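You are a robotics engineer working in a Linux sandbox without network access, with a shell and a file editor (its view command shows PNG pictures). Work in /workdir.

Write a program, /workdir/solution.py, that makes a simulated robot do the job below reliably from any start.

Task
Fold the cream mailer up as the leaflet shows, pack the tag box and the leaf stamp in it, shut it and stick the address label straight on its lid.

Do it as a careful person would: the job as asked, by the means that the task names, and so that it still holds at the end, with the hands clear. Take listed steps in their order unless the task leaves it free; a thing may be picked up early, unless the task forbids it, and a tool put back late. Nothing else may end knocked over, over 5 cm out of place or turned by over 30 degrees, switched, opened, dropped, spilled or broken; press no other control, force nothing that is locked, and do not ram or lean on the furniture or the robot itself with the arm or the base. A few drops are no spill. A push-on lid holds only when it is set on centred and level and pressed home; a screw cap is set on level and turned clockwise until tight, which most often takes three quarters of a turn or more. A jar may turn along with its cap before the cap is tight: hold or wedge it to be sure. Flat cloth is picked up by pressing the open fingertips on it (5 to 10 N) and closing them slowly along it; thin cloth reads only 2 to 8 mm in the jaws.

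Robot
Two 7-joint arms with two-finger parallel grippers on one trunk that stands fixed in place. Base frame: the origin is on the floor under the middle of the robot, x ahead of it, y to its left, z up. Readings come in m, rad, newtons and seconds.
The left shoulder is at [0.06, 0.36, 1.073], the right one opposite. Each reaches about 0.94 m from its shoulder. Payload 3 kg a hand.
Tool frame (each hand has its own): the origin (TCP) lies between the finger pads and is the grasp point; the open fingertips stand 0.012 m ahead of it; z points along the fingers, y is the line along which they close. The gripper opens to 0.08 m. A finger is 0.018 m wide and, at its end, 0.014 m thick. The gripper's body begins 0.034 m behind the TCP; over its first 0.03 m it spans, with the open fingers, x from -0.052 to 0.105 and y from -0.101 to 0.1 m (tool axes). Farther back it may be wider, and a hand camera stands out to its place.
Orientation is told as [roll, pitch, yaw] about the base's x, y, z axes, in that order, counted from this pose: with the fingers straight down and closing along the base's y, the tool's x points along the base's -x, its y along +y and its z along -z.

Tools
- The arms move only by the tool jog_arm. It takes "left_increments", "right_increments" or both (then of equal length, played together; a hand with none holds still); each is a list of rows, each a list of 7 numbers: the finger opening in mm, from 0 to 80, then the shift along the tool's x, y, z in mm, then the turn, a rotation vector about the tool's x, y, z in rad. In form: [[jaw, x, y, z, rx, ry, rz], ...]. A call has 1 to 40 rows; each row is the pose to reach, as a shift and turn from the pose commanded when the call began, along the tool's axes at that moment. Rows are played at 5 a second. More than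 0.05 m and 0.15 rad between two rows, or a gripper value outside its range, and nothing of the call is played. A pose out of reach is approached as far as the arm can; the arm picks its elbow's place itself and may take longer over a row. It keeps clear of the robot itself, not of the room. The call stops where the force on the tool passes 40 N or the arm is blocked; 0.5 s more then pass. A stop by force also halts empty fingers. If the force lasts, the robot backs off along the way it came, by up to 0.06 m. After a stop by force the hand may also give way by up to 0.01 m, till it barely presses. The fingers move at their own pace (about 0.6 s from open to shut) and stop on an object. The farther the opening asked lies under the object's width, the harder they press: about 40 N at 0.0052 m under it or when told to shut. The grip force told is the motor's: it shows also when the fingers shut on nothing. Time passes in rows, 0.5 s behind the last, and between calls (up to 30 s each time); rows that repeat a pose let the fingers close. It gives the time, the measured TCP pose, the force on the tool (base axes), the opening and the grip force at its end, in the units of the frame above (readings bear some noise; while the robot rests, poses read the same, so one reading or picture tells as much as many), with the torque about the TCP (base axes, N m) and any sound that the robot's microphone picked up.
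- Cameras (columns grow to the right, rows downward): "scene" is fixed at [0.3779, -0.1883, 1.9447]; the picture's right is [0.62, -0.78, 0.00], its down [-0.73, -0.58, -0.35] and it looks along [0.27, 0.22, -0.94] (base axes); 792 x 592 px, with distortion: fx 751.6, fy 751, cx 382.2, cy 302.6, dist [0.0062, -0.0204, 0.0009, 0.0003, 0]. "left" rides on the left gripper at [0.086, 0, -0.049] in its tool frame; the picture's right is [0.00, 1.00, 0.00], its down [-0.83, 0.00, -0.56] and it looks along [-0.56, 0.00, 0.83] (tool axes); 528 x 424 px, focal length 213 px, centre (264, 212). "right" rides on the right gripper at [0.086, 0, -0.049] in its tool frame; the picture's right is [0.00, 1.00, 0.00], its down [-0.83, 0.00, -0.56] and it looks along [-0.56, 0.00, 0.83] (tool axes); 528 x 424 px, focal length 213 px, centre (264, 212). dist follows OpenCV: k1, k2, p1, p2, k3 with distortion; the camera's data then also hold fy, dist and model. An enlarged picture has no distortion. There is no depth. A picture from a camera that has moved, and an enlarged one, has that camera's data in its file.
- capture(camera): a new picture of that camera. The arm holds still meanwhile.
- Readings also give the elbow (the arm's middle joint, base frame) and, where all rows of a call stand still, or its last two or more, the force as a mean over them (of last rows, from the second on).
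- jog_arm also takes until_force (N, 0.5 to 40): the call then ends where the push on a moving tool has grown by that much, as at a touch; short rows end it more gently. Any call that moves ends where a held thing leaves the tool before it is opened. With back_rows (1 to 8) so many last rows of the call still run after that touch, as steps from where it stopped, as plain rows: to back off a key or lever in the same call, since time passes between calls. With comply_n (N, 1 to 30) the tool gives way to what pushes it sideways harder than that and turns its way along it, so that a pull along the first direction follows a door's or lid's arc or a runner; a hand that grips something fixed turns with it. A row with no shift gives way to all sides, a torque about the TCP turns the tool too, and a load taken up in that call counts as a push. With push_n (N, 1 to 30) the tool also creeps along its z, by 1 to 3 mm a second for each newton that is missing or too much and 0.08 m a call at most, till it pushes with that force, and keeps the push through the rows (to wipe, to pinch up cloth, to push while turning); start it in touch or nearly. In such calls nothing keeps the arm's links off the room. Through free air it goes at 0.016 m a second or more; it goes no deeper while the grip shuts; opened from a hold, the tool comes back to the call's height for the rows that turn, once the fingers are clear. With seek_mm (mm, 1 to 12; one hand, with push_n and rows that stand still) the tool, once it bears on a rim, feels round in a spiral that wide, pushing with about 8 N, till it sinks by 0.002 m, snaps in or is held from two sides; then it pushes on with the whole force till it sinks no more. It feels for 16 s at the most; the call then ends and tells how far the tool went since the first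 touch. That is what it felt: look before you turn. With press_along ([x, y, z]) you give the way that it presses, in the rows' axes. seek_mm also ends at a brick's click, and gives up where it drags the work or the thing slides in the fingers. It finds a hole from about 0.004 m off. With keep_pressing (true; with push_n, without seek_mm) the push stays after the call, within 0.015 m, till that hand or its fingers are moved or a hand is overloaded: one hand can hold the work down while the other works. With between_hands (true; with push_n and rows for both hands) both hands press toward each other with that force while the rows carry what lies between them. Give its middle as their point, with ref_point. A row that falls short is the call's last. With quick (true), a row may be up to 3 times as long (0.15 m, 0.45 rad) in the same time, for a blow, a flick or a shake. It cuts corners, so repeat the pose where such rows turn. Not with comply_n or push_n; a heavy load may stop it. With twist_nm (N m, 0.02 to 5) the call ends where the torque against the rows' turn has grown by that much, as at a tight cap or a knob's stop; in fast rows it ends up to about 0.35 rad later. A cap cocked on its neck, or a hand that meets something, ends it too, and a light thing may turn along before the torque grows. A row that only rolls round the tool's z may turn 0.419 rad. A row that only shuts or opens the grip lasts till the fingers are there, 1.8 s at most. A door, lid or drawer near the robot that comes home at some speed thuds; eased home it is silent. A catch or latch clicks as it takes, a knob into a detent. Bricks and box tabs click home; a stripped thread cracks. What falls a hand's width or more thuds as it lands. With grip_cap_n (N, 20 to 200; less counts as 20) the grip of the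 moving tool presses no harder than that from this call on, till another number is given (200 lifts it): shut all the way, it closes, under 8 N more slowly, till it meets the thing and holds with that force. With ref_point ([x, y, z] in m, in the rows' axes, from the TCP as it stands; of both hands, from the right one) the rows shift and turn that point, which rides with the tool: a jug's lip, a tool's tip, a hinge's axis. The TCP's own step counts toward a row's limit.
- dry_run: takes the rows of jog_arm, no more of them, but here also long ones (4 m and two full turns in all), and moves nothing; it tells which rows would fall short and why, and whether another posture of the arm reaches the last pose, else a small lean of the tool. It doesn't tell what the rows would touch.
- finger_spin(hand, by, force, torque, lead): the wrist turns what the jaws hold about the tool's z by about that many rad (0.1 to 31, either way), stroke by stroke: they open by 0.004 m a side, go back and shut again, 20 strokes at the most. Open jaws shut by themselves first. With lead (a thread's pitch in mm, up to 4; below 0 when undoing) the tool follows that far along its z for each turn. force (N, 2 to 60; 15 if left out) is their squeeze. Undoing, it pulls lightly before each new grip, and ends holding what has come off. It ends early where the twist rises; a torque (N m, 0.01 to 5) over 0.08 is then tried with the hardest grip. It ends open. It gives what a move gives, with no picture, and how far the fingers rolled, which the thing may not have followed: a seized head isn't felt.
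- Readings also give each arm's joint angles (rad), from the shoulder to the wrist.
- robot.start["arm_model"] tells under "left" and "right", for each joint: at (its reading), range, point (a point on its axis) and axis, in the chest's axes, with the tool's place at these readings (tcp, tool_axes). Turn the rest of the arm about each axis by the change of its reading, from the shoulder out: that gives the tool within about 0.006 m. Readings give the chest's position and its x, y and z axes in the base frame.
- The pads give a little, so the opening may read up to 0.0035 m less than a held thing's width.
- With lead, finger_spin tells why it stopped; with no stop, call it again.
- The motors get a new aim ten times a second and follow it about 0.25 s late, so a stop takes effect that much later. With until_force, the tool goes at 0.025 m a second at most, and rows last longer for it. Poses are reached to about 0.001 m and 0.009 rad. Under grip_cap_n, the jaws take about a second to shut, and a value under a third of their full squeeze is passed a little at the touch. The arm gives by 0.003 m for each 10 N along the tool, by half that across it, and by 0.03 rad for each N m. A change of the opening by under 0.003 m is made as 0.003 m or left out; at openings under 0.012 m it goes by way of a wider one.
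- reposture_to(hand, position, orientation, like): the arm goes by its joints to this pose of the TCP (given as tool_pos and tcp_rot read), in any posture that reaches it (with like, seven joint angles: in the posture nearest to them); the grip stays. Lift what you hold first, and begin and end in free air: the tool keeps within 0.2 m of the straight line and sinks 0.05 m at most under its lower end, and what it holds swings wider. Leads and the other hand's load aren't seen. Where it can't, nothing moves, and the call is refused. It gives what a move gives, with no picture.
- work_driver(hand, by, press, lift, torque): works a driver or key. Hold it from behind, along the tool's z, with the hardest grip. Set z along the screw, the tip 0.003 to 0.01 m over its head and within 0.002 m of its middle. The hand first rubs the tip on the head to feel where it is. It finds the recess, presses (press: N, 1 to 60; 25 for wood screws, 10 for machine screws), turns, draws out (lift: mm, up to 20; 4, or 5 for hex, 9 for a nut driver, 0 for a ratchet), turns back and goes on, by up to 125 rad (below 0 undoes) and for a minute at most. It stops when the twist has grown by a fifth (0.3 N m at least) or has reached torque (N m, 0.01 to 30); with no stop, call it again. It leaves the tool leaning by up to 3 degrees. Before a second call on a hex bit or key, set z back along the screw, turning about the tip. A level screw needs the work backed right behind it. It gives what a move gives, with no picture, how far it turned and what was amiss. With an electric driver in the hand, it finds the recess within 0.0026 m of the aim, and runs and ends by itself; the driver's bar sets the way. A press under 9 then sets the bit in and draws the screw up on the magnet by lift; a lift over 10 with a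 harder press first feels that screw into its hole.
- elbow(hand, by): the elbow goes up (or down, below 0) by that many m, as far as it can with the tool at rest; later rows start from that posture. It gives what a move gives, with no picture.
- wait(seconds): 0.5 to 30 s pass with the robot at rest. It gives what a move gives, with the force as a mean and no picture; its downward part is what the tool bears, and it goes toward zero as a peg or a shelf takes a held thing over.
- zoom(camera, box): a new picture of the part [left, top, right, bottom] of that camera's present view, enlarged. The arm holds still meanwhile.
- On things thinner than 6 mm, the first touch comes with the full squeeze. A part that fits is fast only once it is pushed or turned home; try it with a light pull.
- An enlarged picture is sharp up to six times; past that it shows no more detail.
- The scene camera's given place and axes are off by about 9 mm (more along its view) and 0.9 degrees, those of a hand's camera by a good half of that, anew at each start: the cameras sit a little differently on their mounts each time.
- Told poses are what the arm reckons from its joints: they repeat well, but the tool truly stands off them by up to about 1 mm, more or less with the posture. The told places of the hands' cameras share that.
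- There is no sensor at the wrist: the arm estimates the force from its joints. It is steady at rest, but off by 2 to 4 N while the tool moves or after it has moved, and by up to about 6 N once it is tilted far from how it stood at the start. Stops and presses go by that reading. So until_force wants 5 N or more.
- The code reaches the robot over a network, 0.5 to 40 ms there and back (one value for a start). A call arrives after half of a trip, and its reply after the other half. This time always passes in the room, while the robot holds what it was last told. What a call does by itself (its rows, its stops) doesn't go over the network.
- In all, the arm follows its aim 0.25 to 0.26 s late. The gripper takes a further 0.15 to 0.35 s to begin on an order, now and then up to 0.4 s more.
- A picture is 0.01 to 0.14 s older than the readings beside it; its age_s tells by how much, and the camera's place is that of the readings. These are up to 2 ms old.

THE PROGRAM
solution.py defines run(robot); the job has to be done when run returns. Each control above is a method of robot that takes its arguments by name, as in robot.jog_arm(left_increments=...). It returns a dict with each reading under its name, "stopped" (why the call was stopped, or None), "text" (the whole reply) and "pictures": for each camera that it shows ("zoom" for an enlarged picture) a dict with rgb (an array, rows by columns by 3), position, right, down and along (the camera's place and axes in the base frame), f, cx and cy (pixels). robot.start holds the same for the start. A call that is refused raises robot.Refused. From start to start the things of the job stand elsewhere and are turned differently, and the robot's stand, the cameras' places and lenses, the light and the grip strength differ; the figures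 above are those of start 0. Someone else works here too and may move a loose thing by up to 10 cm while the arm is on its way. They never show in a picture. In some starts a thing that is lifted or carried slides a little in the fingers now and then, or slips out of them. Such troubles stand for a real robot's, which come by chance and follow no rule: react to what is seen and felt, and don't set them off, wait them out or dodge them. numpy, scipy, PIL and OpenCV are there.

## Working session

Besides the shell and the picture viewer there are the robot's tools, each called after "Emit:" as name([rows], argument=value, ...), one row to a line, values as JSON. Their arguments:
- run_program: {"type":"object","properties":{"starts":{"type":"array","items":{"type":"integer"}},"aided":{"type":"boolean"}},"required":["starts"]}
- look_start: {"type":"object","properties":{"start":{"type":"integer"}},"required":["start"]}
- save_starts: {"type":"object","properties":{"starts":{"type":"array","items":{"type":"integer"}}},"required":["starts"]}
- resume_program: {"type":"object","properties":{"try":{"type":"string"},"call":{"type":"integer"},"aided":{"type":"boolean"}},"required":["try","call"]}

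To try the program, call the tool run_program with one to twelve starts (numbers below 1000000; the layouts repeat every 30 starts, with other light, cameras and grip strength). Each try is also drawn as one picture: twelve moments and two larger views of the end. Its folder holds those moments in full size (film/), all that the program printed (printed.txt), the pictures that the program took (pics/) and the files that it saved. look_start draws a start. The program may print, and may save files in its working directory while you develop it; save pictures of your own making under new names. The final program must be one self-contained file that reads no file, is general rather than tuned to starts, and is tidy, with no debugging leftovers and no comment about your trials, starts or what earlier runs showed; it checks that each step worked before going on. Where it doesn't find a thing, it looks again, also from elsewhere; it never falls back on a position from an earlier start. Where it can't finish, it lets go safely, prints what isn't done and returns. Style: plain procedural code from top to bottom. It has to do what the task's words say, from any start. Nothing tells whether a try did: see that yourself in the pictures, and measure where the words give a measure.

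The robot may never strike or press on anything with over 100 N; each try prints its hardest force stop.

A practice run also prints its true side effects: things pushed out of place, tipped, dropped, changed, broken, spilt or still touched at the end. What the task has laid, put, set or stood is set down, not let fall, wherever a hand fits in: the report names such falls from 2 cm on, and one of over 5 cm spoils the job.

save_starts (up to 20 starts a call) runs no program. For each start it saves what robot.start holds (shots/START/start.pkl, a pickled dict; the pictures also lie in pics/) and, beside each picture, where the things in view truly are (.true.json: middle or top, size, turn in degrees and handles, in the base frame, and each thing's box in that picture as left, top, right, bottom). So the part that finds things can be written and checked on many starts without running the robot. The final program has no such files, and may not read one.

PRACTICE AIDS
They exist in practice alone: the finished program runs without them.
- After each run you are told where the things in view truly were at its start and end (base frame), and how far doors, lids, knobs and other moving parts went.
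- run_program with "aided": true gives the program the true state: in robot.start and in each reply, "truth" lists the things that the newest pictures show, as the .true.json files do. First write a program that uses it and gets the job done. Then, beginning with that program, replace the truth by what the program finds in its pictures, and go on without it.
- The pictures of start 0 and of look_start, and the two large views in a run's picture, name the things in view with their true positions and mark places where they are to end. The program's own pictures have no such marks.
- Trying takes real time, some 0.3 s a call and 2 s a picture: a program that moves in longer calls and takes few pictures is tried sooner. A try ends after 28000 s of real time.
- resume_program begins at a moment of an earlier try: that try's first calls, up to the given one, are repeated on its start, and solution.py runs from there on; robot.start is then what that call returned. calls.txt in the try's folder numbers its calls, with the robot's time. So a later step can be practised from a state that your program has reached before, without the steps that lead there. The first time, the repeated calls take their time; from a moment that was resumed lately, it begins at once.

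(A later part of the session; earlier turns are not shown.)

Emit:
run_program(starts=[456,457,459,462,463,466,467,471,473,474,479,480], aided=true)

```text
start 456: the program ran to its end; ended at 926 s after 576 calls; force stops 1, the hardest at 40 N; side effects: none; picture: runs/077_start456/film.png
truly, at the start (base frame, m): cream mailer middle [0.583, 0.132, 0.741], turned -89.0 degrees; tag box middle [0.49, -0.222, 0.757], turned 0.0 degrees; cream mailer inside top [0.587, 0.132, 0.743], turned -89.0 degrees; leaf stamp middle [0.49, -0.322, 0.758], turned -86.0 degrees; address label middle [0.621, -0.271, 0.824], turned -90.0 degrees; cream mailer back wall middle [0.671, 0.134, 0.741], turned to -0.0 degrees (shut 90.0, open 0.0); label feeder middle [0.671, -0.27, 0.786], turned -90.0 degrees; cream mailer left back ear middle [0.668, 0.25, 0.741], turned to 0.0 degrees (shut 90.0, open 0.0); cream mailer lid middle [0.758, 0.135, 0.741], turned to -0.0 degrees (shut 90.0, open 0.0); brown project board middle [0.585, -0.271, 0.744], turned -90.0 degrees; cream mailer left lid wing middle [0.757, 0.239, 0.741], turned to 0.0 degrees (shut 90.0, open 0.0); cream mailer left outer wall middle [0.58, 0.255, 0.741], turned to -0.0 degrees (shut 90.0, open 0.0); cream mailer right back ear middle [0.672, 0.017, 0.741], turned to 0.0 degrees (shut 90.0, open 0.0); cream mailer left wall top middle [0.58, 0.288, 0.741], turned to 0.0 degrees (shut 90.0, open 0.0); cream mailer right lid wing middle [0.761, 0.032, 0.741], turned to 0.0 degrees (shut 90.0, open 0.0); cream mailer right outer wall middle [0.585, 0.009, 0.741], turned to -0.0 degrees (shut 90.0, open 0.0)
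truly, at the end (base frame, m): cream mailer middle [0.522, 0.135, 0.741], turned -91.0 degrees; address label middle [0.523, 0.116, 0.8], turned -90.0 degrees; felt pad middle [0.576, 0.514, 0.764], turned -89.0 degrees; cream mailer right wall top middle [0.521, 0.045, 0.801], turned to 86.4 degrees (shut 90.0, open 0.0); cream mailer left wall top middle [0.523, 0.226, 0.801], turned to 88.1 degrees (shut 90.0, open 0.0); cream mailer right front ear middle [0.488, 0.046, 0.77], turned to 89.5 degrees (shut 90.0, open 0.0); cream mailer right outer wall middle [0.521, 0.042, 0.771], turned to 89.5 degrees (shut 90.0, open 0.0); cream mailer left front ear middle [0.49, 0.226, 0.77], turned to 89.5 degrees (shut 90.0, open 0.0); cream mailer left outer wall middle [0.523, 0.229, 0.771], turned to 89.5 degrees (shut 90.0, open 0.0); cream mailer right inner wall middle [0.522, 0.049, 0.772], turned to 92.9 degrees (shut 90.0, open 0.0); cream mailer right lid wing middle [0.522, 0.054, 0.776], turned to 91.0 degrees (shut 90.0, open 0.0); cream mailer left inner wall middle [0.523, 0.222, 0.772], turned to 91.2 degrees (shut 90.0, open 0.0); cream mailer left lid wing middle [0.524, 0.217, 0.776], turned to 91.9 degrees (shut 90.0, open 0.0); brown project board middle [0.585, -0.271, 0.744], turned -90.0 degrees; red leaf blotter middle [0.675, 0.513, 0.764], turned -90.0 degrees; label feeder middle [0.671, -0.27, 0.786], turned -90.0 degrees
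truly, parts that move: cream mailer back wall turns from 90 (shut) to 0 (open) degrees: -0 at the start, -0 to 91.3 on the way, 90.8 at the end; cream mailer left back ear turns from 90 (shut) to 0 (open) degrees: 0 at the start, 0 to 154.3 on the way, 89.5 at the end; cream mailer lid turns from 90 (shut) to 0 (open) degrees: -0 at the start, -2.8 to 91.5 on the way, 91.5 at the end; cream mailer left lid wing turns from 90 (shut) to 0 (open) degrees: 0 at the start, 0 to 157.7 on the way, 91.9 at the end; cream mailer left outer wall turns from 90 (shut) to 0 (open) degrees: -0 at the start, -0.1 to 90.5 on the way, 89.5 at the end; cream mailer right back ear turns from 90 (shut) to 0 (open) degrees: 0 at the start, 0 to 152.3 on the way, 89.5 at the end; cream mailer left wall top turns from 90 (shut) to 0 (open) degrees: 0 at the start, -2.6 to 91.3 on the way, 88.1 at the end; cream mailer right lid wing turns from 90 (shut) to 0 (open) degrees: 0 at the start, -0.4 to 156.8 on the way, 91 at the end

start 457: the program ran to its end; ended at 937 s after 571 calls; force stops 1, the hardest at 40 N; side effects: none; picture: runs/077_start457/film.png
truly, at the start (base frame, m): cream mailer middle [0.6, 0.258, 0.741], turned -99.0 degrees; tag box middle [0.639, -0.084, 0.757], turned 2.0 degrees; cream mailer inside top [0.604, 0.257, 0.743], turned -99.0 degrees; leaf stamp middle [0.642, -0.184, 0.758], turned -84.0 degrees; address label middle [0.771, -0.13, 0.824], turned -88.0 degrees; cream mailer left front ear middle [0.532, 0.385, 0.741], turned to -0.0 degrees (shut 90.0, open 0.0); cream mailer left outer wall middle [0.619, 0.379, 0.741], turned to -0.0 degrees (shut 90.0, open 0.0); cream mailer left wall top middle [0.624, 0.412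, 0.741], turned to 0.0 degrees (shut 90.0, open 0.0); cream mailer left inner wall middle [0.629, 0.444, 0.741], turned to 0.0 degrees (shut 90.0, open 0.0); cream mailer front wall middle [0.513, 0.271, 0.741], turned to -0.0 degrees (shut 90.0, open 0.0); cream mailer left back ear middle [0.704, 0.359, 0.741], turned to 0.0 degrees (shut 90.0, open 0.0); brown project board middle [0.735, -0.131, 0.744], turned -88.0 degrees; cream mailer right inner wall middle [0.572, 0.072, 0.741], turned to 0.0 degrees (shut 90.0, open 0.0); cream mailer back wall middle [0.688, 0.244, 0.741], turned to -0.0 degrees (shut 90.0, open 0.0); cream mailer right wall top middle [0.577, 0.103, 0.741], turned to 0.0 degrees (shut 90.0, open 0.0); label feeder middle [0.821, -0.129, 0.786], turned -88.0 degrees
truly, at the end (base frame, m): cream mailer middle [0.554, 0.214, 0.741], turned -88.0 degrees; address label middle [0.558, 0.194, 0.8], turned -86.0 degrees; cream mailer right wall top middle [0.557, 0.124, 0.801], turned to 86.5 degrees (shut 90.0, open 0.0); cream mailer left wall top middle [0.551, 0.304, 0.801], turned to 86.2 degrees (shut 90.0, open 0.0); cream mailer right front ear middle [0.523, 0.123, 0.77], turned to 89.5 degrees (shut 90.0, open 0.0); cream mailer right outer wall middle [0.557, 0.121, 0.771], turned to 89.5 degrees (shut 90.0, open 0.0); cream mailer left front ear middle [0.518, 0.303, 0.77], turned to 89.5 degrees (shut 90.0, open 0.0); cream mailer left outer wall middle [0.551, 0.308, 0.771], turned to 89.5 degrees (shut 90.0, open 0.0); cream mailer right inner wall middle [0.556, 0.128, 0.772], turned to 92.8 degrees (shut 90.0, open 0.0); cream mailer right lid wing middle [0.557, 0.132, 0.776], turned to 90.2 degrees (shut 90.0, open 0.0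); cream mailer left inner wall middle [0.551, 0.3, 0.772], turned to 93.0 degrees (shut 90.0, open 0.0); cream mailer left lid wing middle [0.551, 0.295, 0.776], turned to 93.3 degrees (shut 90.0, open 0.0); brown project board middle [0.735, -0.131, 0.744], turned -88.0 degrees; cream mailer lid middle [0.554, 0.214, 0.798], turned to 91.5 degrees (shut 90.0, open 0.0); felt pad middle [0.677, 0.663, 0.764], turned -90.0 degrees; cream mailer front wall middle [0.494, 0.212, 0.771], turned to 89.4 degrees (shut 90.0, open 0.0)
truly, parts that move: cream mailer left front ear turns from 90 (shut) to 0 (open) degrees: -0 at the start, -27.9 to 150.2 on the way, 89.5 at the end; cream mailer left outer wall turns from 90 (shut) to 0 (open) degrees: -0 at the start, -0.1 to 90.5 on the way, 89.5 at the end; cream mailer left wall top turns from 90 (shut) to 0 (open) degrees: 0 at the start, -2.5 to 90 on the way, 86.2 at the end; cream mailer left inner wall turns from 90 (shut) to 0 (open) degrees: 0 at the start, 0 to 129 on the way, 93 at the end; cream mailer front wall turns from 90 (shut) to 0 (open) degrees: -0 at the start, -0.3 to 146.7 on the way, 89.4 at the end; cream mailer left back ear turns from 90 (shut) to 0 (open) degrees: 0 at the start, 0 to 154 on the way, 89.5 at the end; cream mailer right inner wall turns from 90 (shut) to 0 (open) degrees: 0 at the start, 0 to 132.1 on the way, 92.8 at the end; cream mailer back wall turns from 90 (shut) to 0 (open) degrees: -0 at the start, -0 to 91.3 on the way, 90.8 at the end

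start 459: the program ran to its end; ended at 948 s after 590 calls; force stops 0; side effects: none; picture: runs/077_start459/film.png
truly, at the start (base frame, m): cream mailer middle [0.507, 0.2, 0.741], turned -75.0 degrees; tag box middle [0.514, -0.177, 0.757], turned 2.0 degrees; cream mailer inside top [0.51, 0.201, 0.743], turned -75.0 degrees; leaf stamp middle [0.517, -0.277, 0.758], turned -84.0 degrees; address label middle [0.647, -0.223, 0.824], turned -88.0 degrees; cream mailer front wall middle [0.421, 0.177, 0.741], turned to 0.0 degrees (shut 90.0, open 0.0); brown project board middle [0.611, -0.224, 0.744], turned -88.0 degrees; label feeder middle [0.697, -0.222, 0.786], turned -88.0 degrees; cream mailer back wall middle [0.592, 0.222, 0.741], turned to -0.0 degrees (shut 90.0, open 0.0); cream mailer left outer wall middle [0.475, 0.319, 0.741], turned to -0.0 degrees (shut 90.0, open 0.0); cream mailer left front ear middle [0.393, 0.29, 0.741], turned to -0.0 degrees (shut 90.0, open 0.0); cream mailer right outer wall middle [0.538, 0.081, 0.741], turned to -0.0 degrees (shut 90.0, open 0.0); cream mailer right front ear middle [0.452, 0.065, 0.741], turned to -0.0 degrees (shut 90.0, open 0.0); cream mailer left wall top middle [0.467, 0.35, 0.741], turned to 0.0 degrees (shut 90.0, open 0.0); cream mailer left back ear middle [0.561, 0.334, 0.741], turned to 0.0 degrees (shut 90.0, open 0.0); cream mailer right wall top middle [0.547, 0.049, 0.741], turned to 0.0 degrees (shut 90.0, open 0.0)
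truly, at the end (base frame, m): cream mailer middle [0.522, 0.137, 0.741], turned -90.0 degrees; address label middle [0.521, 0.118, 0.8], turned -89.0 degrees; cream mailer right wall top middle [0.523, 0.047, 0.801], turned to 86.8 degrees (shut 90.0, open 0.0); cream mailer left wall top middle [0.522, 0.227, 0.801], turned to 87.7 degrees (shut 90.0, open 0.0); felt pad middle [0.527, 0.563, 0.764], turned -90.0 degrees; cream mailer right front ear middle [0.49, 0.047, 0.77], turned to 89.5 degrees (shut 90.0, open 0.0); cream mailer right outer wall middle [0.523, 0.043, 0.771], turned to 89.5 degrees (shut 90.0, open 0.0); cream mailer left front ear middle [0.489, 0.227, 0.77], turned to 89.5 degrees (shut 90.0, open 0.0); cream mailer left outer wall middle [0.522, 0.231, 0.771], turned to 89.5 degrees (shut 90.0, open 0.0); cream mailer right inner wall middle [0.523, 0.051, 0.772], turned to 92.5 degrees (shut 90.0, open 0.0); cream mailer right lid wing middle [0.523, 0.056, 0.776], turned to 92.4 degrees (shut 90.0, open 0.0); cream mailer left inner wall middle [0.522, 0.223, 0.772], turned to 91.6 degrees (shut 90.0, open 0.0); cream mailer left lid wing middle [0.523, 0.218, 0.776], turned to 91.9 degrees (shut 90.0, open 0.0); brown project board middle [0.611, -0.224, 0.744], turned -88.0 degrees; red leaf blotter middle [0.625, 0.563, 0.764], turned -90.0 degrees; label feeder middle [0.696, -0.221, 0.786], turned -89.0 degrees
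truly, parts that move: cream mailer front wall turns from 90 (shut) to 0 (open) degrees: 0 at the start, 0 to 146.7 on the way, 89.4 at the end; cream mailer back wall turns from 90 (shut) to 0 (open) degrees: -0 at the start, -0 to 91.3 on the way, 90.8 at the end; cream mailer left outer wall turns from 90 (shut) to 0 (open) degrees: -0 at the start, -0.1 to 90.5 on the way, 89.5 at the end; cream mailer left front ear turns from 90 (shut) to 0 (open) degrees: -0 at the start, -27.9 to 151.5 on the way, 89.5 at the end; cream mailer right outer wall turns from 90 (shut) to 0 (open) degrees: -0 at the start, -0.1 to 90.5 on the way, 89.5 at the end; cream mailer right front ear turns from 90 (shut) to 0 (open) degrees: -0 at the start, -27.9 to 151.8 on the way, 89.5 at the end; cream mailer left wall top turns from 90 (shut) to 0 (open) degrees: 0 at the start, -2.6 to 91.2 on the way, 87.7 at the end; cream mailer left back ear turns from 90 (shut) to 0 (open) degrees: 0 at the start, 0 to 152.9 on the way, 89.5 at the end

start 462: the program ran to its end; ended at 1054 s after 664 calls; force stops 2, the hardest at 40 N; side effects: none; picture: runs/077_start462/film.png
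truly, at the start (base frame, m): cream mailer middle [0.486, 0.166, 0.741], turned -100.0 degrees; tag box middle [0.524, -0.189, 0.757], turned 3.0 degrees; cream mailer inside top [0.49, 0.166, 0.743], turned -100.0 degrees; leaf stamp middle [0.529, -0.288, 0.758], turned -83.0 degrees; address label middle [0.657, -0.231, 0.824], turned -87.0 degrees; cream mailer back wall middle [0.574, 0.15, 0.741], turned to -0.0 degrees (shut 90.0, open 0.0); cream mailer left back ear middle [0.593, 0.265, 0.741], turned to 0.0 degrees (shut 90.0, open 0.0); cream mailer lid middle [0.659, 0.135, 0.741], turned to -0.0 degrees (shut 90.0, open 0.0); cream mailer left outer wall middle [0.508, 0.287, 0.741], turned to -0.0 degrees (shut 90.0, open 0.0); cream mailer right back ear middle [0.551, 0.036, 0.741], turned to 0.0 degrees (shut 90.0, open 0.0); cream mailer left lid wing middle [0.679, 0.236, 0.741], turned to 0.0 degrees (shut 90.0, open 0.0); cream mailer front wall middle [0.4, 0.182, 0.741], turned to 0.0 degrees (shut 90.0, open 0.0); cream mailer left wall top middle [0.514, 0.32, 0.741], turned to 0.0 degrees (shut 90.0, open 0.0); cream mailer right outer wall middle [0.464, 0.045, 0.741], turned to -0.0 degrees (shut 90.0, open 0.0); cream mailer right lid wing middle [0.641, 0.032, 0.741], turned to 0.0 degrees (shut 90.0, open 0.0); cream mailer left front ear middle [0.421, 0.296, 0.741], turned to -0.0 degrees (shut 90.0, open 0.0)
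truly, at the end (base frame, m): address label middle [0.524, 0.114, 0.8], turned -89.0 degrees; cream mailer right wall top middle [0.523, 0.044, 0.801], turned to 86.5 degrees (shut 90.0, open 0.0); cream mailer left wall top middle [0.524, 0.224, 0.801], turned to 87.4 degrees (shut 90.0, open 0.0); felt pad middle [0.527, 0.563, 0.764], turned -90.0 degrees; cream mailer right outer wall middle [0.523, 0.04, 0.771], turned to 89.5 degrees (shut 90.0, open 0.0); cream mailer left outer wall middle [0.524, 0.227, 0.771], turned to 89.5 degrees (shut 90.0, open 0.0); cream mailer right inner wall middle [0.523, 0.048, 0.772], turned to 92.8 degrees (shut 90.0, open 0.0); cream mailer right lid wing middle [0.524, 0.053, 0.776], turned to 92.2 degrees (shut 90.0, open 0.0); cream mailer left lid wing middle [0.525, 0.216, 0.776], turned to 89.0 degrees (shut 90.0, open 0.0); cream mailer left inner wall middle [0.524, 0.22, 0.772], turned to 91.9 degrees (shut 90.0, open 0.0); brown project board middle [0.621, -0.233, 0.744], turned -87.0 degrees; red leaf blotter middle [0.625, 0.563, 0.764], turned -90.0 degrees; label feeder middle [0.707, -0.228, 0.786], turned -87.0 degrees; cream mailer lid middle [0.524, 0.134, 0.798], turned to 91.5 degrees (shut 90.0, open 0.0); cream mailer front wall middle [0.464, 0.134, 0.771], turned to 89.4 degrees (shut 90.0, open 0.0); cream mailer tuck flap middle [0.468, 0.134, 0.77], turned to 88.0 degrees (shut 90.0, open 0.0)
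truly, parts that move: cream mailer back wall turns from 90 (shut) to 0 (open) degrees: -0 at the start, -0 to 91.3 on the way, 90.8 at the end; cream mailer left back ear turns from 90 (shut) to 0 (open) degrees: 0 at the start, 0 to 153 on the way, 89.5 at the end; cream mailer lid turns from 90 (shut) to 0 (open) degrees: -0 at the start, -3 to 91.5 on the way, 91.5 at the end; cream mailer left outer wall turns from 90 (shut) to 0 (open) degrees: -0 at the start, -0.1 to 90.5 on the way, 89.5 at the end; cream mailer right back ear turns from 90 (shut) to 0 (open) degrees: 0 at the start, 0 to 152.8 on the way, 89.5 at the end; cream mailer left lid wing turns from 90 (shut) to 0 (open) degrees: 0 at the start, 0 to 151.1 on the way, 89 at the end; cream mailer front wall turns from 90 (shut) to 0 (open) degrees: 0 at the start, 0 to 145.2 on the way, 89.4 at the end; cream mailer left wall top turns from 90 (shut) to 0 (open) degrees: 0 at the start, -2.5 to 91 on the way, 87.4 at the end

start 463: the program ran to its end; ended at 968 s after 600 calls; force stops 3, the hardest at 40 N; side effects: none; picture: runs/077_start463/film.png
truly, at the start (base frame, m): cream mailer middle [0.559, 0.347, 0.741], turned -98.0 degrees; tag box middle [0.496, -0.03, 0.757], turned -5.0 degrees; cream mailer inside top [0.563, 0.346, 0.743], turned -98.0 degrees; leaf stamp middle [0.488, -0.13, 0.758], turned -91.0 degrees; address label middle [0.622, -0.09, 0.824], turned -95.0 degrees; label feeder middle [0.672, -0.094, 0.786], turned -95.0 degrees; brown project board middle [0.586, -0.087, 0.744], turned -95.0 degrees; cream mailer front wall middle [0.472, 0.359, 0.741], turned to 0.0 degrees (shut 90.0, open 0.0); cream mailer left front ear middle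 [0.489, 0.474, 0.741], turned to -0.0 degrees (shut 90.0, open 0.0); cream mailer right front ear middle [0.456, 0.244, 0.741], turned to -0.0 degrees (shut 90.0, open 0.0); cream mailer left outer wall middle [0.576, 0.469, 0.741], turned to -0.0 degrees (shut 90.0, open 0.0); cream mailer right outer wall middle [0.542, 0.225, 0.741], turned to -0.0 degrees (shut 90.0, open 0.0); cream mailer left wall top middle [0.581, 0.501, 0.741], turned to 0.0 degrees (shut 90.0, open 0.0); cream mailer right wall top middle [0.537, 0.192, 0.741], turned to 0.0 degrees (shut 90.0, open 0.0); cream mailer back wall middle [0.647, 0.334, 0.741], turned to -0.0 degrees (shut 90.0, open 0.0); cream mailer left inner wall middle [0.585, 0.533, 0.741], turned to 0.0 degrees (shut 90.0, open 0.0)
truly, at the end (base frame, m): cream mailer middle [0.524, 0.268, 0.741], turned -87.0 degrees; address label middle [0.526, 0.248, 0.8], turned -87.0 degrees; cream mailer right wall top middle [0.529, 0.177, 0.801], turned to 85.9 degrees (shut 90.0, open 0.0); cream mailer left wall top middle [0.52, 0.358, 0.801], turned to 88.7 degrees (shut 90.0, open 0.0); brown project board middle [0.586, -0.087, 0.744], turned -95.0 degrees; cream mailer right front ear middle [0.496, 0.176, 0.77], turned to 89.5 degrees (shut 90.0, open 0.0); cream mailer right outer wall middle [0.529, 0.174, 0.771], turned to 89.5 degrees (shut 90.0, open 0.0); cream mailer left front ear middle [0.487, 0.356, 0.77], turned to 89.5 degrees (shut 90.0, open 0.0); cream mailer left outer wall middle [0.52, 0.361, 0.771], turned to 89.5 degrees (shut 90.0, open 0.0); cream mailer right inner wall middle [0.528, 0.181, 0.772], turned to 93.4 degrees (shut 90.0, open 0.0); cream mailer right lid wing middle [0.529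, 0.187, 0.776], turned to 92.4 degrees (shut 90.0, open 0.0); cream mailer left inner wall middle [0.52, 0.354, 0.772], turned to 90.6 degrees (shut 90.0, open 0.0); cream mailer left lid wing middle [0.521, 0.349, 0.776], turned to 92.4 degrees (shut 90.0, open 0.0); label feeder middle [0.672, -0.094, 0.786], turned -95.0 degrees; felt pad middle [0.577, 0.713, 0.764], turned -90.0 degrees; cream mailer lid middle [0.525, 0.268, 0.798], turned to 91.5 degrees (shut 90.0, open 0.0)
truly, parts that move: cream mailer front wall turns from 90 (shut) to 0 (open) degrees: 0 at the start, 0 to 143.7 on the way, 89.4 at the end; cream mailer left front ear turns from 90 (shut) to 0 (open) degrees: -0 at the start, -20.7 to 151.9 on the way, 89.5 at the end; cream mailer right front ear turns from 90 (shut) to 0 (open) degrees: -0 at the start, -20.7 to 151.8 on the way, 89.5 at the end; cream mailer left outer wall turns from 90 (shut) to 0 (open) degrees: -0 at the start, -0.1 to 90.5 on the way, 89.5 at the end; cream mailer right outer wall turns from 90 (shut) to 0 (open) degrees: -0 at the start, -0.1 to 90.5 on the way, 89.5 at the end; cream mailer left wall top turns from 90 (shut) to 0 (open) degrees: 0 at the start, -2.5 to 91.7 on the way, 88.7 at the end; cream mailer right wall top turns from 90 (shut) to 0 (open) degrees: 0 at the start, -2.8 to 88.7 on the way, 85.9 at the end; cream mailer back wall turns from 90 (shut) to 0 (open) degrees: -0 at the start, -0 to 91.3 on the way, 90.8 at the end

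start 466: the program ran to its end; ended at 912 s after 564 calls; force stops 2, the hardest at 40 N; side effects: none; picture: runs/077_start466/film.png
truly, at the start (base frame, m): cream mailer middle [0.573, 0.319, 0.741], turned -91.0 degrees; tag box middle [0.61, -0.032, 0.757], turned -2.0 degrees; cream mailer inside top [0.577, 0.319, 0.743], turned -91.0 degrees; leaf stamp middle [0.606, -0.132, 0.758], turned -88.0 degrees; address label middle [0.738, -0.087, 0.824], turned -92.0 degrees; cream mailer front wall middle [0.485, 0.321, 0.741], turned to 0.0 degrees (shut 90.0, open 0.0); cream mailer left front ear middle [0.489, 0.437, 0.741], turned to -0.0 degrees (shut 90.0, open 0.0); cream mailer right front ear middle [0.484, 0.205, 0.741], turned to -0.0 degrees (shut 90.0, open 0.0); cream mailer left outer wall middle [0.576, 0.442, 0.741], turned to -0.0 degrees (shut 90.0, open 0.0); cream mailer right outer wall middle [0.571, 0.196, 0.741], turned to -0.0 degrees (shut 90.0, open 0.0); cream mailer left wall top middle [0.577, 0.475, 0.741], turned to 0.0 degrees (shut 90.0, open 0.0); cream mailer right wall top middle [0.57, 0.163, 0.741], turned to 0.0 degrees (shut 90.0, open 0.0); cream mailer left inner wall middle [0.577, 0.507, 0.741], turned to 0.0 degrees (shut 90.0, open 0.0); cream mailer right inner wall middle [0.57, 0.131, 0.741], turned to 0.0 degrees (shut 90.0, open 0.0); cream mailer back wall middle [0.662, 0.317, 0.741], turned to -0.0 degrees (shut 90.0, open 0.0); cream mailer left back ear middle [0.663, 0.434, 0.741], turned to 0.0 degrees (shut 90.0, open 0.0)
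truly, at the end (base frame, m): address label middle [0.521, 0.247, 0.8], turned -91.0 degrees; cream mailer right wall top middle [0.519, 0.174, 0.801], turned to 86.1 degrees (shut 90.0, open 0.0); cream mailer left wall top middle [0.522, 0.354, 0.801], turned to 86.6 degrees (shut 90.0, open 0.0); cream mailer right front ear middle [0.486, 0.175, 0.77], turned to 89.5 degrees (shut 90.0, open 0.0); cream mailer right outer wall middle [0.519, 0.171, 0.771], turned to 89.5 degrees (shut 90.0, open 0.0); cream mailer left outer wall middle [0.522, 0.358, 0.771], turned to 89.5 degrees (shut 90.0, open 0.0); cream mailer right inner wall middle [0.519, 0.178, 0.772], turned to 93.2 degrees (shut 90.0, open 0.0); cream mailer right lid wing middle [0.52, 0.182, 0.776], turned to 90.4 degrees (shut 90.0, open 0.0); cream mailer left inner wall middle [0.522, 0.351, 0.772], turned to 92.7 degrees (shut 90.0, open 0.0); cream mailer left lid wing middle [0.522, 0.346, 0.776], turned to 90.7 degrees (shut 90.0, open 0.0); felt pad middle [0.627, 0.713, 0.764], turned -90.0 degrees; cream mailer lid middle [0.521, 0.264, 0.798], turned to 91.5 degrees (shut 90.0, open 0.0); cream mailer front wall middle [0.461, 0.265, 0.771], turned to 89.4 degrees (shut 90.0, open 0.0); cream mailer tuck flap middle [0.464, 0.265, 0.77], turned to 88.0 degrees (shut 90.0, open 0.0); brown project board middle [0.703, -0.085, 0.744], turned -92.0 degrees; cream mailer back wall middle [0.579, 0.263, 0.771], turned to 90.8 degrees (shut 90.0, open 0.0)
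truly, parts that move: cream mailer front wall turns from 90 (shut) to 0 (open) degrees: 0 at the start, -0.5 to 146.7 on the way, 89.4 at the end; cream mailer left front ear turns from 90 (shut) to 0 (open) degrees: -0 at the start, -27.9 to 152.2 on the way, 89.5 at the end; cream mailer right front ear turns from 90 (shut) to 0 (open) degrees: -0 at the start, -27.9 to 152.6 on the way, 89.5 at the end; cream mailer left outer wall turns from 90 (shut) to 0 (open) degrees: -0 at the start, -0.1 to 90.5 on the way, 89.5 at the end; cream mailer right outer wall turns from 90 (shut) to 0 (open) degrees: -0 at the start, -0.1 to 90.5 on the way, 89.5 at the end; cream mailer left wall top turns from 90 (shut) to 0 (open) degrees: 0 at the start, -1.5 to 90 on the way, 86.6 at the end; cream mailer right wall top turns from 90 (shut) to 0 (open) degrees: 0 at the start, -1.3 to 89.4 on the way, 86.1 at the end; cream mailer left inner wall turns from 90 (shut) to 0 (open) degrees: 0 at the start, 0 to 127.2 on the way, 92.7 at the end

start 467: the program ran to its end; ended at 995 s after 602 calls; force stops 2, the hardest at 40 N; side effects: none; picture: runs/077_start467/film.png
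truly, at the start (base frame, m): cream mailer middle [0.658, 0.192, 0.741], turned -64.0 degrees; tag box middle [0.632, -0.18, 0.757], turned 1.0 degrees; cream mailer inside top [0.661, 0.194, 0.743], turned -64.0 degrees; leaf stamp middle [0.633, -0.28, 0.758], turned -85.0 degrees; address label middle [0.763, -0.229, 0.824], turned -89.0 degrees; cream mailer left front ear middle [0.528, 0.258, 0.741], turned to -0.0 degrees (shut 90.0, open 0.0); cream mailer front wall middle [0.579, 0.153, 0.741], turned to 0.0 degrees (shut 90.0, open 0.0); cream mailer left outer wall middle [0.604, 0.302, 0.741], turned to -0.0 degrees (shut 90.0, open 0.0); cream mailer left wall top middle [0.589, 0.332, 0.741], turned to 0.0 degrees (shut 90.0, open 0.0); cream mailer left inner wall middle [0.575, 0.361, 0.741], turned to 0.0 degrees (shut 90.0, open 0.0); brown project board middle [0.727, -0.229, 0.744], turned -89.0 degrees; label feeder middle [0.813, -0.228, 0.786], turned -89.0 degrees; cream mailer left back ear middle [0.685, 0.335, 0.741], turned to 0.0 degrees (shut 90.0, open 0.0); cream mailer right front ear middle [0.631, 0.049, 0.741], turned to -0.0 degrees (shut 90.0, open 0.0); cream mailer back wall middle [0.737, 0.231, 0.741], turned to -0.0 degrees (shut 90.0, open 0.0); cream mailer right outer wall middle [0.712, 0.082, 0.741], turned to -0.0 degrees (shut 90.0, open 0.0)
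truly, at the end (base frame, m): cream mailer middle [0.577, 0.138, 0.741], turned -88.0 degrees; address label middle [0.581, 0.118, 0.801], turned -87.0 degrees; cream mailer right wall top middle [0.58, 0.048, 0.801], turned to 86.8 degrees (shut 90.0, open 0.0); cream mailer left wall top middle [0.575, 0.228, 0.801], turned to 86.4 degrees (shut 90.0, open 0.0); cream mailer right front ear middle [0.547, 0.047, 0.77], turned to 89.5 degrees (shut 90.0, open 0.0); cream mailer right outer wall middle [0.58, 0.044, 0.771], turned to 89.5 degrees (shut 90.0, open 0.0); cream mailer left front ear middle [0.542, 0.227, 0.77], turned to 89.5 degrees (shut 90.0, open 0.0); cream mailer right inner wall middle [0.58, 0.052, 0.772], turned to 92.5 degrees (shut 90.0, open 0.0); cream mailer right lid wing middle [0.58, 0.057, 0.776], turned to 91.5 degrees (shut 90.0, open 0.0); cream mailer left outer wall middle [0.575, 0.231, 0.771], turned to 89.5 degrees (shut 90.0, open 0.0); cream mailer left inner wall middle [0.575, 0.224, 0.772], turned to 92.9 degrees (shut 90.0, open 0.0); cream mailer left lid wing middle [0.576, 0.219, 0.776], turned to 93.3 degrees (shut 90.0, open 0.0); felt pad middle [0.677, 0.563, 0.764], turned -90.0 degrees; brown project board middle [0.727, -0.229, 0.744], turned -89.0 degrees; cream mailer lid middle [0.578, 0.138, 0.798], turned to 91.5 degrees (shut 90.0, open 0.0); cream mailer front wall middle [0.518, 0.136, 0.771], turned to 89.4 degrees (shut 90.0, open 0.0)
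truly, parts that move: cream mailer left front ear turns from 90 (shut) to 0 (open) degrees: -0 at the start, -23.7 to 151.9 on the way, 89.5 at the end; cream mailer front wall turns from 90 (shut) to 0 (open) degrees: 0 at the start, -1.2 to 144.8 on the way, 89.4 at the end; cream mailer left outer wall turns from 90 (shut) to 0 (open) degrees: -0 at the start, -0.1 to 90.5 on the way, 89.5 at the end; cream mailer left wall top turns from 90 (shut) to 0 (open) degrees: 0 at the start, -2.1 to 89.8 on the way, 86.4 at the end; cream mailer left inner wall turns from 90 (shut) to 0 (open) degrees: 0 at the start, 0 to 129.9 on the way, 92.9 at the end; cream mailer left back ear turns from 90 (shut) to 0 (open) degrees: 0 at the start, 0 to 153.7 on the way, 89.5 at the end; cream mailer right front ear turns from 90 (shut) to 0 (open) degrees: -0 at the start, -23.7 to 155.5 on the way, 89.5 at the end; cream mailer back wall turns from 90 (shut) to 0 (open) degrees: -0 at the start, -0 to 91.3 on the way, 90.8 at the end

start 471: the program ran to its end; ended at 906 s after 546 calls; force stops 0; side effects: none; picture: runs/077_start471/film.png
truly, at the start (base frame, m): cream mailer middle [0.585, 0.201, 0.741], turned -90.0 degrees; tag box middle [0.548, -0.168, 0.757], turned -2.0 degrees; cream mailer inside top [0.589, 0.201, 0.743], turned -90.0 degrees; leaf stamp middle [0.545, -0.268, 0.758], turned -88.0 degrees; address label middle [0.678, -0.222, 0.824], turned -92.0 degrees; cream mailer front wall middle [0.497, 0.201, 0.741], turned to 0.0 degrees (shut 90.0, open 0.0); cream mailer left outer wall middle [0.585, 0.324, 0.741], turned to -0.0 degrees (shut 90.0, open 0.0); cream mailer left front ear middle [0.498, 0.317,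 0.741], turned to -0.0 degrees (shut 90.0, open 0.0); cream mailer back wall middle [0.674, 0.201, 0.741], turned to -0.0 degrees (shut 90.0, open 0.0); label feeder middle [0.728, -0.224, 0.786], turned -92.0 degrees; cream mailer left wall top middle [0.585, 0.357, 0.741], turned to 0.0 degrees (shut 90.0, open 0.0); cream mailer left back ear middle [0.672, 0.317, 0.741], turned to 0.0 degrees (shut 90.0, open 0.0); cream mailer left inner wall middle [0.585, 0.389, 0.741], turned to 0.0 degrees (shut 90.0, open 0.0); cream mailer right outer wall middle [0.586, 0.078, 0.741], turned to -0.0 degrees (shut 90.0, open 0.0); cream mailer right front ear middle [0.498, 0.085, 0.741], turned to -0.0 degrees (shut 90.0, open 0.0); brown project board middle [0.642, -0.221, 0.744], turned -92.0 degrees
truly, at the end (base frame, m): address label middle [0.523, 0.115, 0.8], turned -89.0 degrees; cream mailer right wall top middle [0.524, 0.044, 0.801], turned to 84.4 degrees (shut 90.0, open 0.0); cream mailer left wall top middle [0.524, 0.224, 0.801], turned to 87.3 degrees (shut 90.0, open 0.0); cream mailer right front ear middle [0.491, 0.044, 0.77], turned to 89.5 degrees (shut 90.0, open 0.0); cream mailer right outer wall middle [0.524, 0.04, 0.771], turned to 89.6 degrees (shut 90.0, open 0.0); cream mailer left front ear middle [0.491, 0.224, 0.77], turned to 89.5 degrees (shut 90.0, open 0.0); cream mailer left outer wall middle [0.524, 0.227, 0.771], turned to 89.5 degrees (shut 90.0, open 0.0); cream mailer right inner wall middle [0.524, 0.048, 0.772], turned to 94.9 degrees (shut 90.0, open 0.0); cream mailer right lid wing middle [0.524, 0.052, 0.776], turned to 91.3 degrees (shut 90.0, open 0.0); cream mailer left inner wall middle [0.524, 0.22, 0.772],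 turned to 92.0 degrees (shut 90.0, open 0.0); cream mailer left lid wing middle [0.524, 0.215, 0.776], turned to 92.8 degrees (shut 90.0, open 0.0); brown project board middle [0.642, -0.221, 0.744], turned -92.0 degrees; felt pad middle [0.627, 0.563, 0.764], turned -90.0 degrees; cream mailer lid middle [0.524, 0.134, 0.798], turned to 91.5 degrees (shut 90.0, open 0.0); label feeder middle [0.728, -0.224, 0.786], turned -92.0 degrees; cream mailer front wall middle [0.464, 0.134, 0.771], turned to 89.4 degrees (shut 90.0, open 0.0)
truly, parts that move: cream mailer front wall turns from 90 (shut) to 0 (open) degrees: 0 at the start, -0.6 to 146.8 on the way, 89.4 at the end; cream mailer left outer wall turns from 90 (shut) to 0 (open) degrees: -0 at the start, -0.1 to 90.5 on the way, 89.5 at the end; cream mailer left front ear turns from 90 (shut) to 0 (open) degrees: -0 at the start, -27.9 to 151.7 on the way, 89.5 at the end; cream mailer back wall turns from 90 (shut) to 0 (open) degrees: -0 at the start, -0 to 91.3 on the way, 90.8 at the end; cream mailer left wall top turns from 90 (shut) to 0 (open) degrees: 0 at the start, -2.5 to 90.7 on the way, 87.3 at the end; cream mailer left back ear turns from 90 (shut) to 0 (open) degrees: 0 at the start, 0 to 153.7 on the way, 89.5 at the end; cream mailer left inner wall turns from 90 (shut) to 0 (open) degrees: 0 at the start, 0 to 130.9 on the way, 92 at the end; cream mailer right outer wall turns from 90 (shut) to 0 (open) degrees: -0 at the start, -0.1 to 90.5 on the way, 89.6 at the end

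start 473: the program ran to its end; ended at 1058 s after 633 calls; force stops 1, the hardest at 40 N; side effects: none; picture: runs/077_start473/film.png
truly, at the start (base frame, m): cream mailer middle [0.526, 0.196, 0.741], turned -67.0 degrees; tag box middle [0.491, -0.2, 0.757], turned -1.0 degrees; cream mailer inside top [0.53, 0.198, 0.743], turned -67.0 degrees; leaf stamp middle [0.489, -0.3, 0.758], turned -87.0 degrees; address label middle [0.621, -0.251, 0.824], turned -91.0 degrees; label feeder middle [0.671, -0.252, 0.786], turned -91.0 degrees; brown project board middle [0.585, -0.251, 0.744], turned -91.0 degrees; cream mailer front wall middle [0.445, 0.161, 0.741], turned to 0.0 degrees (shut 90.0, open 0.0); cream mailer right front ear middle [0.493, 0.055, 0.741], turned to -0.0 degrees (shut 90.0, open 0.0); cream mailer right outer wall middle [0.575, 0.083, 0.741], turned to -0.0 degrees (shut 90.0, open 0.0); cream mailer right wall top middle [0.588, 0.053, 0.741], turned to 0.0 degrees (shut 90.0, open 0.0); cream mailer back wall middle [0.608, 0.231, 0.741], turned to -0.0 degrees (shut 90.0, open 0.0); cream mailer right inner wall middle [0.601, 0.023, 0.741], turned to 0.0 degrees (shut 90.0, open 0.0); cream mailer right back ear middle [0.652, 0.124, 0.741], turned to 0.0 degrees (shut 90.0, open 0.0); cream mailer left front ear middle [0.4, 0.268, 0.741], turned to -0.0 degrees (shut 90.0, open 0.0); cream mailer left outer wall middle [0.477, 0.309, 0.741], turned to -0.0 degrees (shut 90.0, open 0.0)
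truly, at the end (base frame, m): cream mailer middle [0.521, 0.133, 0.741], turned -88.0 degrees; address label middle [0.526, 0.111, 0.801], turned -87.0 degrees; cream mailer right wall top middle [0.524, 0.043, 0.801], turned to 86.2 degrees (shut 90.0, open 0.0); cream mailer left wall top middle [0.518, 0.223, 0.801], turned to 86.7 degrees (shut 90.0, open 0.0); cream mailer right front ear middle [0.491, 0.042, 0.77], turned to 89.5 degrees (shut 90.0, open 0.0); felt pad middle [0.527, 0.563, 0.764], turned -90.0 degrees; cream mailer right outer wall middle [0.525, 0.04, 0.771], turned to 89.5 degrees (shut 90.0, open 0.0); cream mailer left outer wall middle [0.518, 0.227, 0.771], turned to 89.5 degrees (shut 90.0, open 0.0); brown project board middle [0.585, -0.251, 0.744], turned -91.0 degrees; cream mailer right inner wall middle [0.524, 0.047, 0.772], turned to 93.0 degrees (shut 90.0, open 0.0); cream mailer right lid wing middle [0.525, 0.052, 0.776], turned to 91.0 degrees (shut 90.0, open 0.0); cream mailer left inner wall middle [0.518, 0.219, 0.772], turned to 92.6 degrees (shut 90.0, open 0.0); cream mailer left lid wing middle [0.519, 0.214, 0.776], turned to 92.5 degrees (shut 90.0, open 0.0); label feeder middle [0.671, -0.252, 0.786], turned -91.0 degrees; red leaf blotter middle [0.625, 0.563, 0.764], turned -90.0 degrees; cream mailer lid middle [0.522, 0.133, 0.798], turned to 91.5 degrees (shut 90.0, open 0.0)
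truly, parts that move: cream mailer front wall turns from 90 (shut) to 0 (open) degrees: 0 at the start, 0 to 145.7 on the way, 89.4 at the end; cream mailer right front ear turns from 90 (shut) to 0 (open) degrees: -0 at the start, -26.3 to 153.7 on the way, 89.5 at the end; cream mailer right outer wall turns from 90 (shut) to 0 (open) degrees: -0 at the start, -0.1 to 90.6 on the way, 89.5 at the end; cream mailer right wall top turns from 90 (shut) to 0 (open) degrees: 0 at the start, -2.6 to 90.1 on the way, 86.2 at the end; cream mailer back wall turns from 90 (shut) to 0 (open) degrees: -0 at the start, -0 to 91.3 on the way, 90.8 at the end; cream mailer right inner wall turns from 90 (shut) to 0 (open) degrees: 0 at the start, 0 to 133 on the way, 93 at the end; cream mailer right back ear turns from 90 (shut) to 0 (open) degrees: 0 at the start, 0 to 153.6 on the way, 89.5 at the end; cream mailer left front ear turns from 90 (shut) to 0 (open) degrees: -0 at the start, -26.3 to 151.1 on the way, 89.5 at the end

start 474: the program ran to its end; ended at 875 s after 539 calls; force stops 1, the hardest at 40 N; side effects: none; picture: runs/077_start474/film.png
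truly, at the start (base frame, m): cream mailer middle [0.622, 0.266, 0.741], turned -86.0 degrees; tag box middle [0.597, -0.099, 0.757], turned 4.0 degrees; cream mailer inside top [0.626, 0.266, 0.743], turned -86.0 degrees; leaf stamp middle [0.605, -0.198, 0.758], turned -82.0 degrees; address label middle [0.731, -0.138, 0.824], turned -86.0 degrees; brown project board middle [0.696, -0.141, 0.744], turned -86.0 degrees; label feeder middle [0.781, -0.135, 0.786], turned -86.0 degrees; cream mailer right inner wall middle [0.635, 0.078, 0.741], turned to 0.0 degrees (shut 90.0, open 0.0); cream mailer left outer wall middle [0.614, 0.389, 0.741], turned to -0.0 degrees (shut 90.0, open 0.0); cream mailer left front ear middle [0.527, 0.376, 0.741], turned to -0.0 degrees (shut 90.0, open 0.0); cream mailer left wall top middle [0.612, 0.422, 0.741], turned to 0.0 degrees (shut 90.0, open 0.0); cream mailer left inner wall middle [0.61, 0.454, 0.741], turned to 0.0 degrees (shut 90.0, open 0.0); cream mailer right wall top middle [0.633, 0.111, 0.741], turned to 0.0 degrees (shut 90.0, open 0.0); cream mailer front wall middle [0.534, 0.26, 0.741], turned to 0.0 degrees (shut 90.0, open 0.0); cream mailer left back ear middle [0.701, 0.388, 0.741], turned to 0.0 degrees (shut 90.0, open 0.0); cream mailer right front ear middle [0.543, 0.145, 0.741], turned to -0.0 degrees (shut 90.0, open 0.0)
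truly, at the end (base frame, m): cream mailer middle [0.574, 0.192, 0.741], turned -89.0 degrees; address label middle [0.574, 0.173, 0.8], turned -88.0 degrees; cream mailer right wall top middle [0.575, 0.102, 0.801], turned to 86.6 degrees (shut 90.0, open 0.0); cream mailer left wall top middle [0.573, 0.283, 0.801], turned to 86.6 degrees (shut 90.0, open 0.0); cream mailer right front ear middle [0.542, 0.102, 0.77], turned to 89.5 degrees (shut 90.0, open 0.0); cream mailer right outer wall middle [0.575, 0.099, 0.771], turned to 89.5 degrees (shut 90.0, open 0.0); cream mailer left front ear middle [0.539, 0.282, 0.77], turned to 89.5 degrees (shut 90.0, open 0.0); cream mailer left outer wall middle [0.573, 0.286, 0.771], turned to 89.5 degrees (shut 90.0, open 0.0); cream mailer right inner wall middle [0.575, 0.106, 0.772], turned to 92.7 degrees (shut 90.0, open 0.0); cream mailer right lid wing middle [0.576, 0.111, 0.776], turned to 92.6 degrees (shut 90.0, open 0.0); cream mailer left inner wall middle [0.573, 0.279, 0.772], turned to 92.6 degrees (shut 90.0, open 0.0); cream mailer left lid wing middle [0.573, 0.273, 0.776], turned to 93.0 degrees (shut 90.0, open 0.0); brown project board middle [0.696, -0.141, 0.744], turned -86.0 degrees; cream mailer lid middle [0.575, 0.192, 0.798], turned to 91.5 degrees (shut 90.0, open 0.0); label feeder middle [0.781, -0.134, 0.786], turned -86.0 degrees; felt pad middle [0.677, 0.663, 0.764], turned -90.0 degrees
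truly, parts that move: cream mailer right inner wall turns from 90 (shut) to 0 (open) degrees: 0 at the start, 0 to 133.2 on the way, 92.7 at the end; cream mailer left outer wall turns from 90 (shut) to 0 (open) degrees: -0 at the start, -0.1 to 90.5 on the way, 89.5 at the end; cream mailer left front ear turns from 90 (shut) to 0 (open) degrees: -0 at the start, -27.9 to 151.3 on the way, 89.5 at the end; cream mailer left wall top turns from 90 (shut) to 0 (open) degrees: 0 at the start, -1.5 to 90.2 on the way, 86.6 at the end; cream mailer left inner wall turns from 90 (shut) to 0 (open) degrees: 0 at the start, 0 to 128.9 on the way, 92.6 at the end; cream mailer right wall top turns from 90 (shut) to 0 (open) degrees: 0 at the start, -1.4 to 89.3 on the way, 86.6 at the end; cream mailer front wall turns from 90 (shut) to 0 (open) degrees: 0 at the start, -0.1 to 146.5 on the way, 89.4 at the end; cream mailer left back ear turns from 90 (shut) to 0 (open) degrees: 0 at the start, 0 to 153.7 on the way, 89.5 at the end

start 479: the program ran to its end; ended at 982 s after 593 calls; force stops 0; side effects: none; picture: runs/077_start479/film.png
truly, at the start (base frame, m): cream mailer middle [0.652, 0.299, 0.741], turned -60.0 degrees; tag box middle [0.614, -0.077, 0.757], turned -4.0 degrees; cream mailer inside top [0.656, 0.301, 0.743], turned -60.0 degrees; leaf stamp middle [0.607, -0.176, 0.758], turned -90.0 degrees; address label middle [0.741, -0.136, 0.824], turned -94.0 degrees; cream mailer front wall middle [0.576, 0.255, 0.741], turned to 0.0 degrees (shut 90.0, open 0.0); cream mailer left front ear middle [0.519, 0.357, 0.741], turned to -0.0 degrees (shut 90.0, open 0.0); cream mailer left outer wall middle [0.591, 0.406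, 0.741], turned to -0.0 degrees (shut 90.0, open 0.0); cream mailer right front ear middle [0.635, 0.155, 0.741], turned to -0.0 degrees (shut 90.0, open 0.0); cream mailer left wall top middle [0.575, 0.435, 0.741], turned to 0.0 degrees (shut 90.0, open 0.0); brown project board middle [0.705, -0.133, 0.744], turned -94.0 degrees; label feeder middle [0.791, -0.139, 0.786], turned -94.0 degrees; cream mailer left inner wall middle [0.559, 0.463, 0.741], turned to 0.0 degrees (shut 90.0, open 0.0); cream mailer right outer wall middle [0.714, 0.193, 0.741], turned to -0.0 degrees (shut 90.0, open 0.0); cream mailer back wall middle [0.729, 0.344, 0.741], turned to -0.0 degrees (shut 90.0, open 0.0); cream mailer left back ear middle [0.67, 0.444, 0.741], turned to 0.0 degrees (shut 90.0, open 0.0)
truly, at the end (base frame, m): address label middle [0.574, 0.171, 0.8], turned -88.0 degrees; cream mailer right wall top middle [0.574, 0.101, 0.801], turned to 86.1 degrees (shut 90.0, open 0.0); cream mailer left wall top middle [0.571, 0.281, 0.801], turned to 87.7 degrees (shut 90.0, open 0.0); cream mailer right outer wall middle [0.574, 0.097, 0.771], turned to 89.5 degrees (shut 90.0, open 0.0); cream mailer left outer wall middle [0.571, 0.284, 0.771], turned to 89.5 degrees (shut 90.0, open 0.0); cream mailer right inner wall middle [0.574, 0.105, 0.772], turned to 93.2 degrees (shut 90.0, open 0.0); cream mailer right lid wing middle [0.575, 0.109, 0.776], turned to 91.1 degrees (shut 90.0, open 0.0); cream mailer left inner wall middle [0.571, 0.277, 0.772], turned to 91.6 degrees (shut 90.0, open 0.0); cream mailer left lid wing middle [0.571, 0.272, 0.776], turned to 91.2 degrees (shut 90.0, open 0.0); brown project board middle [0.705, -0.133, 0.744], turned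 -94.0 degrees; cream mailer lid middle [0.573, 0.191, 0.798], turned to 91.5 degrees (shut 90.0, open 0.0); label feeder middle [0.791, -0.139, 0.786], turned -94.0 degrees; felt pad middle [0.677, 0.663, 0.764], turned -90.0 degrees; cream mailer front wall middle [0.513, 0.19, 0.771], turned to 89.5 degrees (shut 90.0, open 0.0); cream mailer tuck flap middle [0.516, 0.19, 0.77], turned to 88.0 degrees (shut 90.0, open 0.0); cream mailer back wall middle [0.631, 0.192, 0.771], turned to 90.8 degrees (shut 90.0, open 0.0)
truly, parts that move: cream mailer front wall turns from 90 (shut) to 0 (open) degrees: 0 at the start, -0.1 to 146.7 on the way, 89.5 at the end; cream mailer left front ear turns from 90 (shut) to 0 (open) degrees: -0 at the start, -27.9 to 151.9 on the way, 89.5 at the end; cream mailer left outer wall turns from 90 (shut) to 0 (open) degrees: -0 at the start, -0.1 to 90.5 on the way, 89.5 at the end; cream mailer right front ear turns from 90 (shut) to 0 (open) degrees: -0 at the start, -27.9 to 154.5 on the way, 89.5 at the end; cream mailer left wall top turns from 90 (shut) to 0 (open) degrees: 0 at the start, -2.3 to 91 on the way, 87.7 at the end; cream mailer left inner wall turns from 90 (shut) to 0 (open) degrees: 0 at the start, 0 to 129.1 on the way, 91.6 at the end; cream mailer right outer wall turns from 90 (shut) to 0 (open) degrees: -0 at the start, -0.1 to 90.5 on the way, 89.5 at the end; cream mailer back wall turns from 90 (shut) to 0 (open) degrees: -0 at the start, -0 to 91.3 on the way, 90.8 at the end

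start 480: the program ran to its end; ended at 933 s after 567 calls; force stops 2, the hardest at 40 N; side effects: none; picture: runs/077_start480/film.png
truly, at the start (base frame, m): cream mailer middle [0.639, 0.223, 0.741], turned -91.0 degrees; tag box middle [0.802, -0.265, 0.757], turned 175.0 degrees; cream mailer inside top [0.643, 0.223, 0.743], turned -91.0 degrees; leaf stamp middle [0.811, -0.166, 0.758], turned 89.0 degrees; address label middle [0.676, -0.203, 0.824], turned 85.0 degrees; cream mailer front wall middle [0.551, 0.225, 0.741], turned to 0.0 degrees (shut 90.0, open 0.0); cream mailer right front ear middle [0.549, 0.109, 0.741], turned to -0.0 degrees (shut 90.0, open 0.0); cream mailer right outer wall middle [0.636, 0.1, 0.741], turned to -0.0 degrees (shut 90.0, open 0.0); label feeder middle [0.626, -0.199, 0.786], turned 85.0 degrees; cream mailer right wall top middle [0.635, 0.067, 0.741], turned to 0.0 degrees (shut 90.0, open 0.0); cream mailer left front ear middle [0.554, 0.341, 0.741], turned to -0.0 degrees (shut 90.0, open 0.0); cream mailer back wall middle [0.727, 0.221, 0.741], turned to -0.0 degrees (shut 90.0, open 0.0); cream mailer right inner wall middle [0.634, 0.035, 0.741], turned to 0.0 degrees (shut 90.0, open 0.0); cream mailer left outer wall middle [0.642, 0.346, 0.741], turned to -0.0 degrees (shut 90.0, open 0.0); cream mailer right back ear middle [0.723, 0.105, 0.741], turned to 0.0 degrees (shut 90.0, open 0.0); cream mailer left wall top middle [0.643, 0.379, 0.741], turned to 0.0 degrees (shut 90.0, open 0.0)
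truly, at the end (base frame, m): cream mailer middle [0.554, 0.149, 0.741], turned -88.0 degrees; address label middle [0.553, 0.127, 0.8], turned 93.0 degrees; label feeder middle [0.626, -0.199, 0.786], turned 85.0 degrees; cream mailer right wall top middle [0.557, 0.059, 0.801], turned to 86.5 degrees (shut 90.0, open 0.0); cream mailer left wall top middle [0.552, 0.239, 0.801], turned to 87.0 degrees (shut 90.0, open 0.0); cream mailer right front ear middle [0.524, 0.058, 0.77], turned to 89.5 degrees (shut 90.0, open 0.0); cream mailer right outer wall middle [0.557, 0.055, 0.771], turned to 89.5 degrees (shut 90.0, open 0.0); cream mailer left outer wall middle [0.551, 0.242, 0.771], turned to 89.5 degrees (shut 90.0, open 0.0); cream mailer right inner wall middle [0.557, 0.062, 0.772], turned to 92.8 degrees (shut 90.0, open 0.0); cream mailer right lid wing middle [0.557, 0.068, 0.776], turned to 92.0 degrees (shut 90.0, open 0.0); cream mailer left inner wall middle [0.552, 0.235, 0.772], turned to 92.3 degrees (shut 90.0, open 0.0); cream mailer left lid wing middle [0.552, 0.23, 0.776], turned to 93.2 degrees (shut 90.0, open 0.0); brown project board middle [0.712, -0.207, 0.744], turned 85.0 degrees; cream mailer lid middle [0.555, 0.149, 0.798], turned to 91.5 degrees (shut 90.0, open 0.0); cream mailer front wall middle [0.495, 0.147, 0.771], turned to 89.4 degrees (shut 90.0, open 0.0); cream mailer tuck flap middle [0.498, 0.147, 0.77], turned to 88.0 degrees (shut 90.0, open 0.0)
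truly, parts that move: cream mailer front wall turns from 90 (shut) to 0 (open) degrees: 0 at the start, -1.1 to 146.9 on the way, 89.4 at the end; cream mailer right front ear turns from 90 (shut) to 0 (open) degrees: -0 at the start, -27.9 to 150.7 on the way, 89.5 at the end; cream mailer right outer wall turns from 90 (shut) to 0 (open) degrees: -0 at the start, -0.1 to 90.5 on the way, 89.5 at the end; cream mailer right wall top turns from 90 (shut) to 0 (open) degrees: 0 at the start, -2.8 to 89.5 on the way, 86.5 at the end; cream mailer left front ear turns from 90 (shut) to 0 (open) degrees: -0 at the start, -27.9 to 149.9 on the way, 89.5 at the end; cream mailer back wall turns from 90 (shut) to 0 (open) degrees: -0 at the start, -0 to 91.3 on the way, 90.8 at the end; cream mailer right inner wall turns from 90 (shut) to 0 (open) degrees: 0 at the start, 0 to 131.1 on the way, 92.8 at the end; cream mailer left outer wall turns from 90 (shut) to 0 (open) degrees: -0 at the start, -0.1 to 90.5 on the way, 89.5 at the end
```

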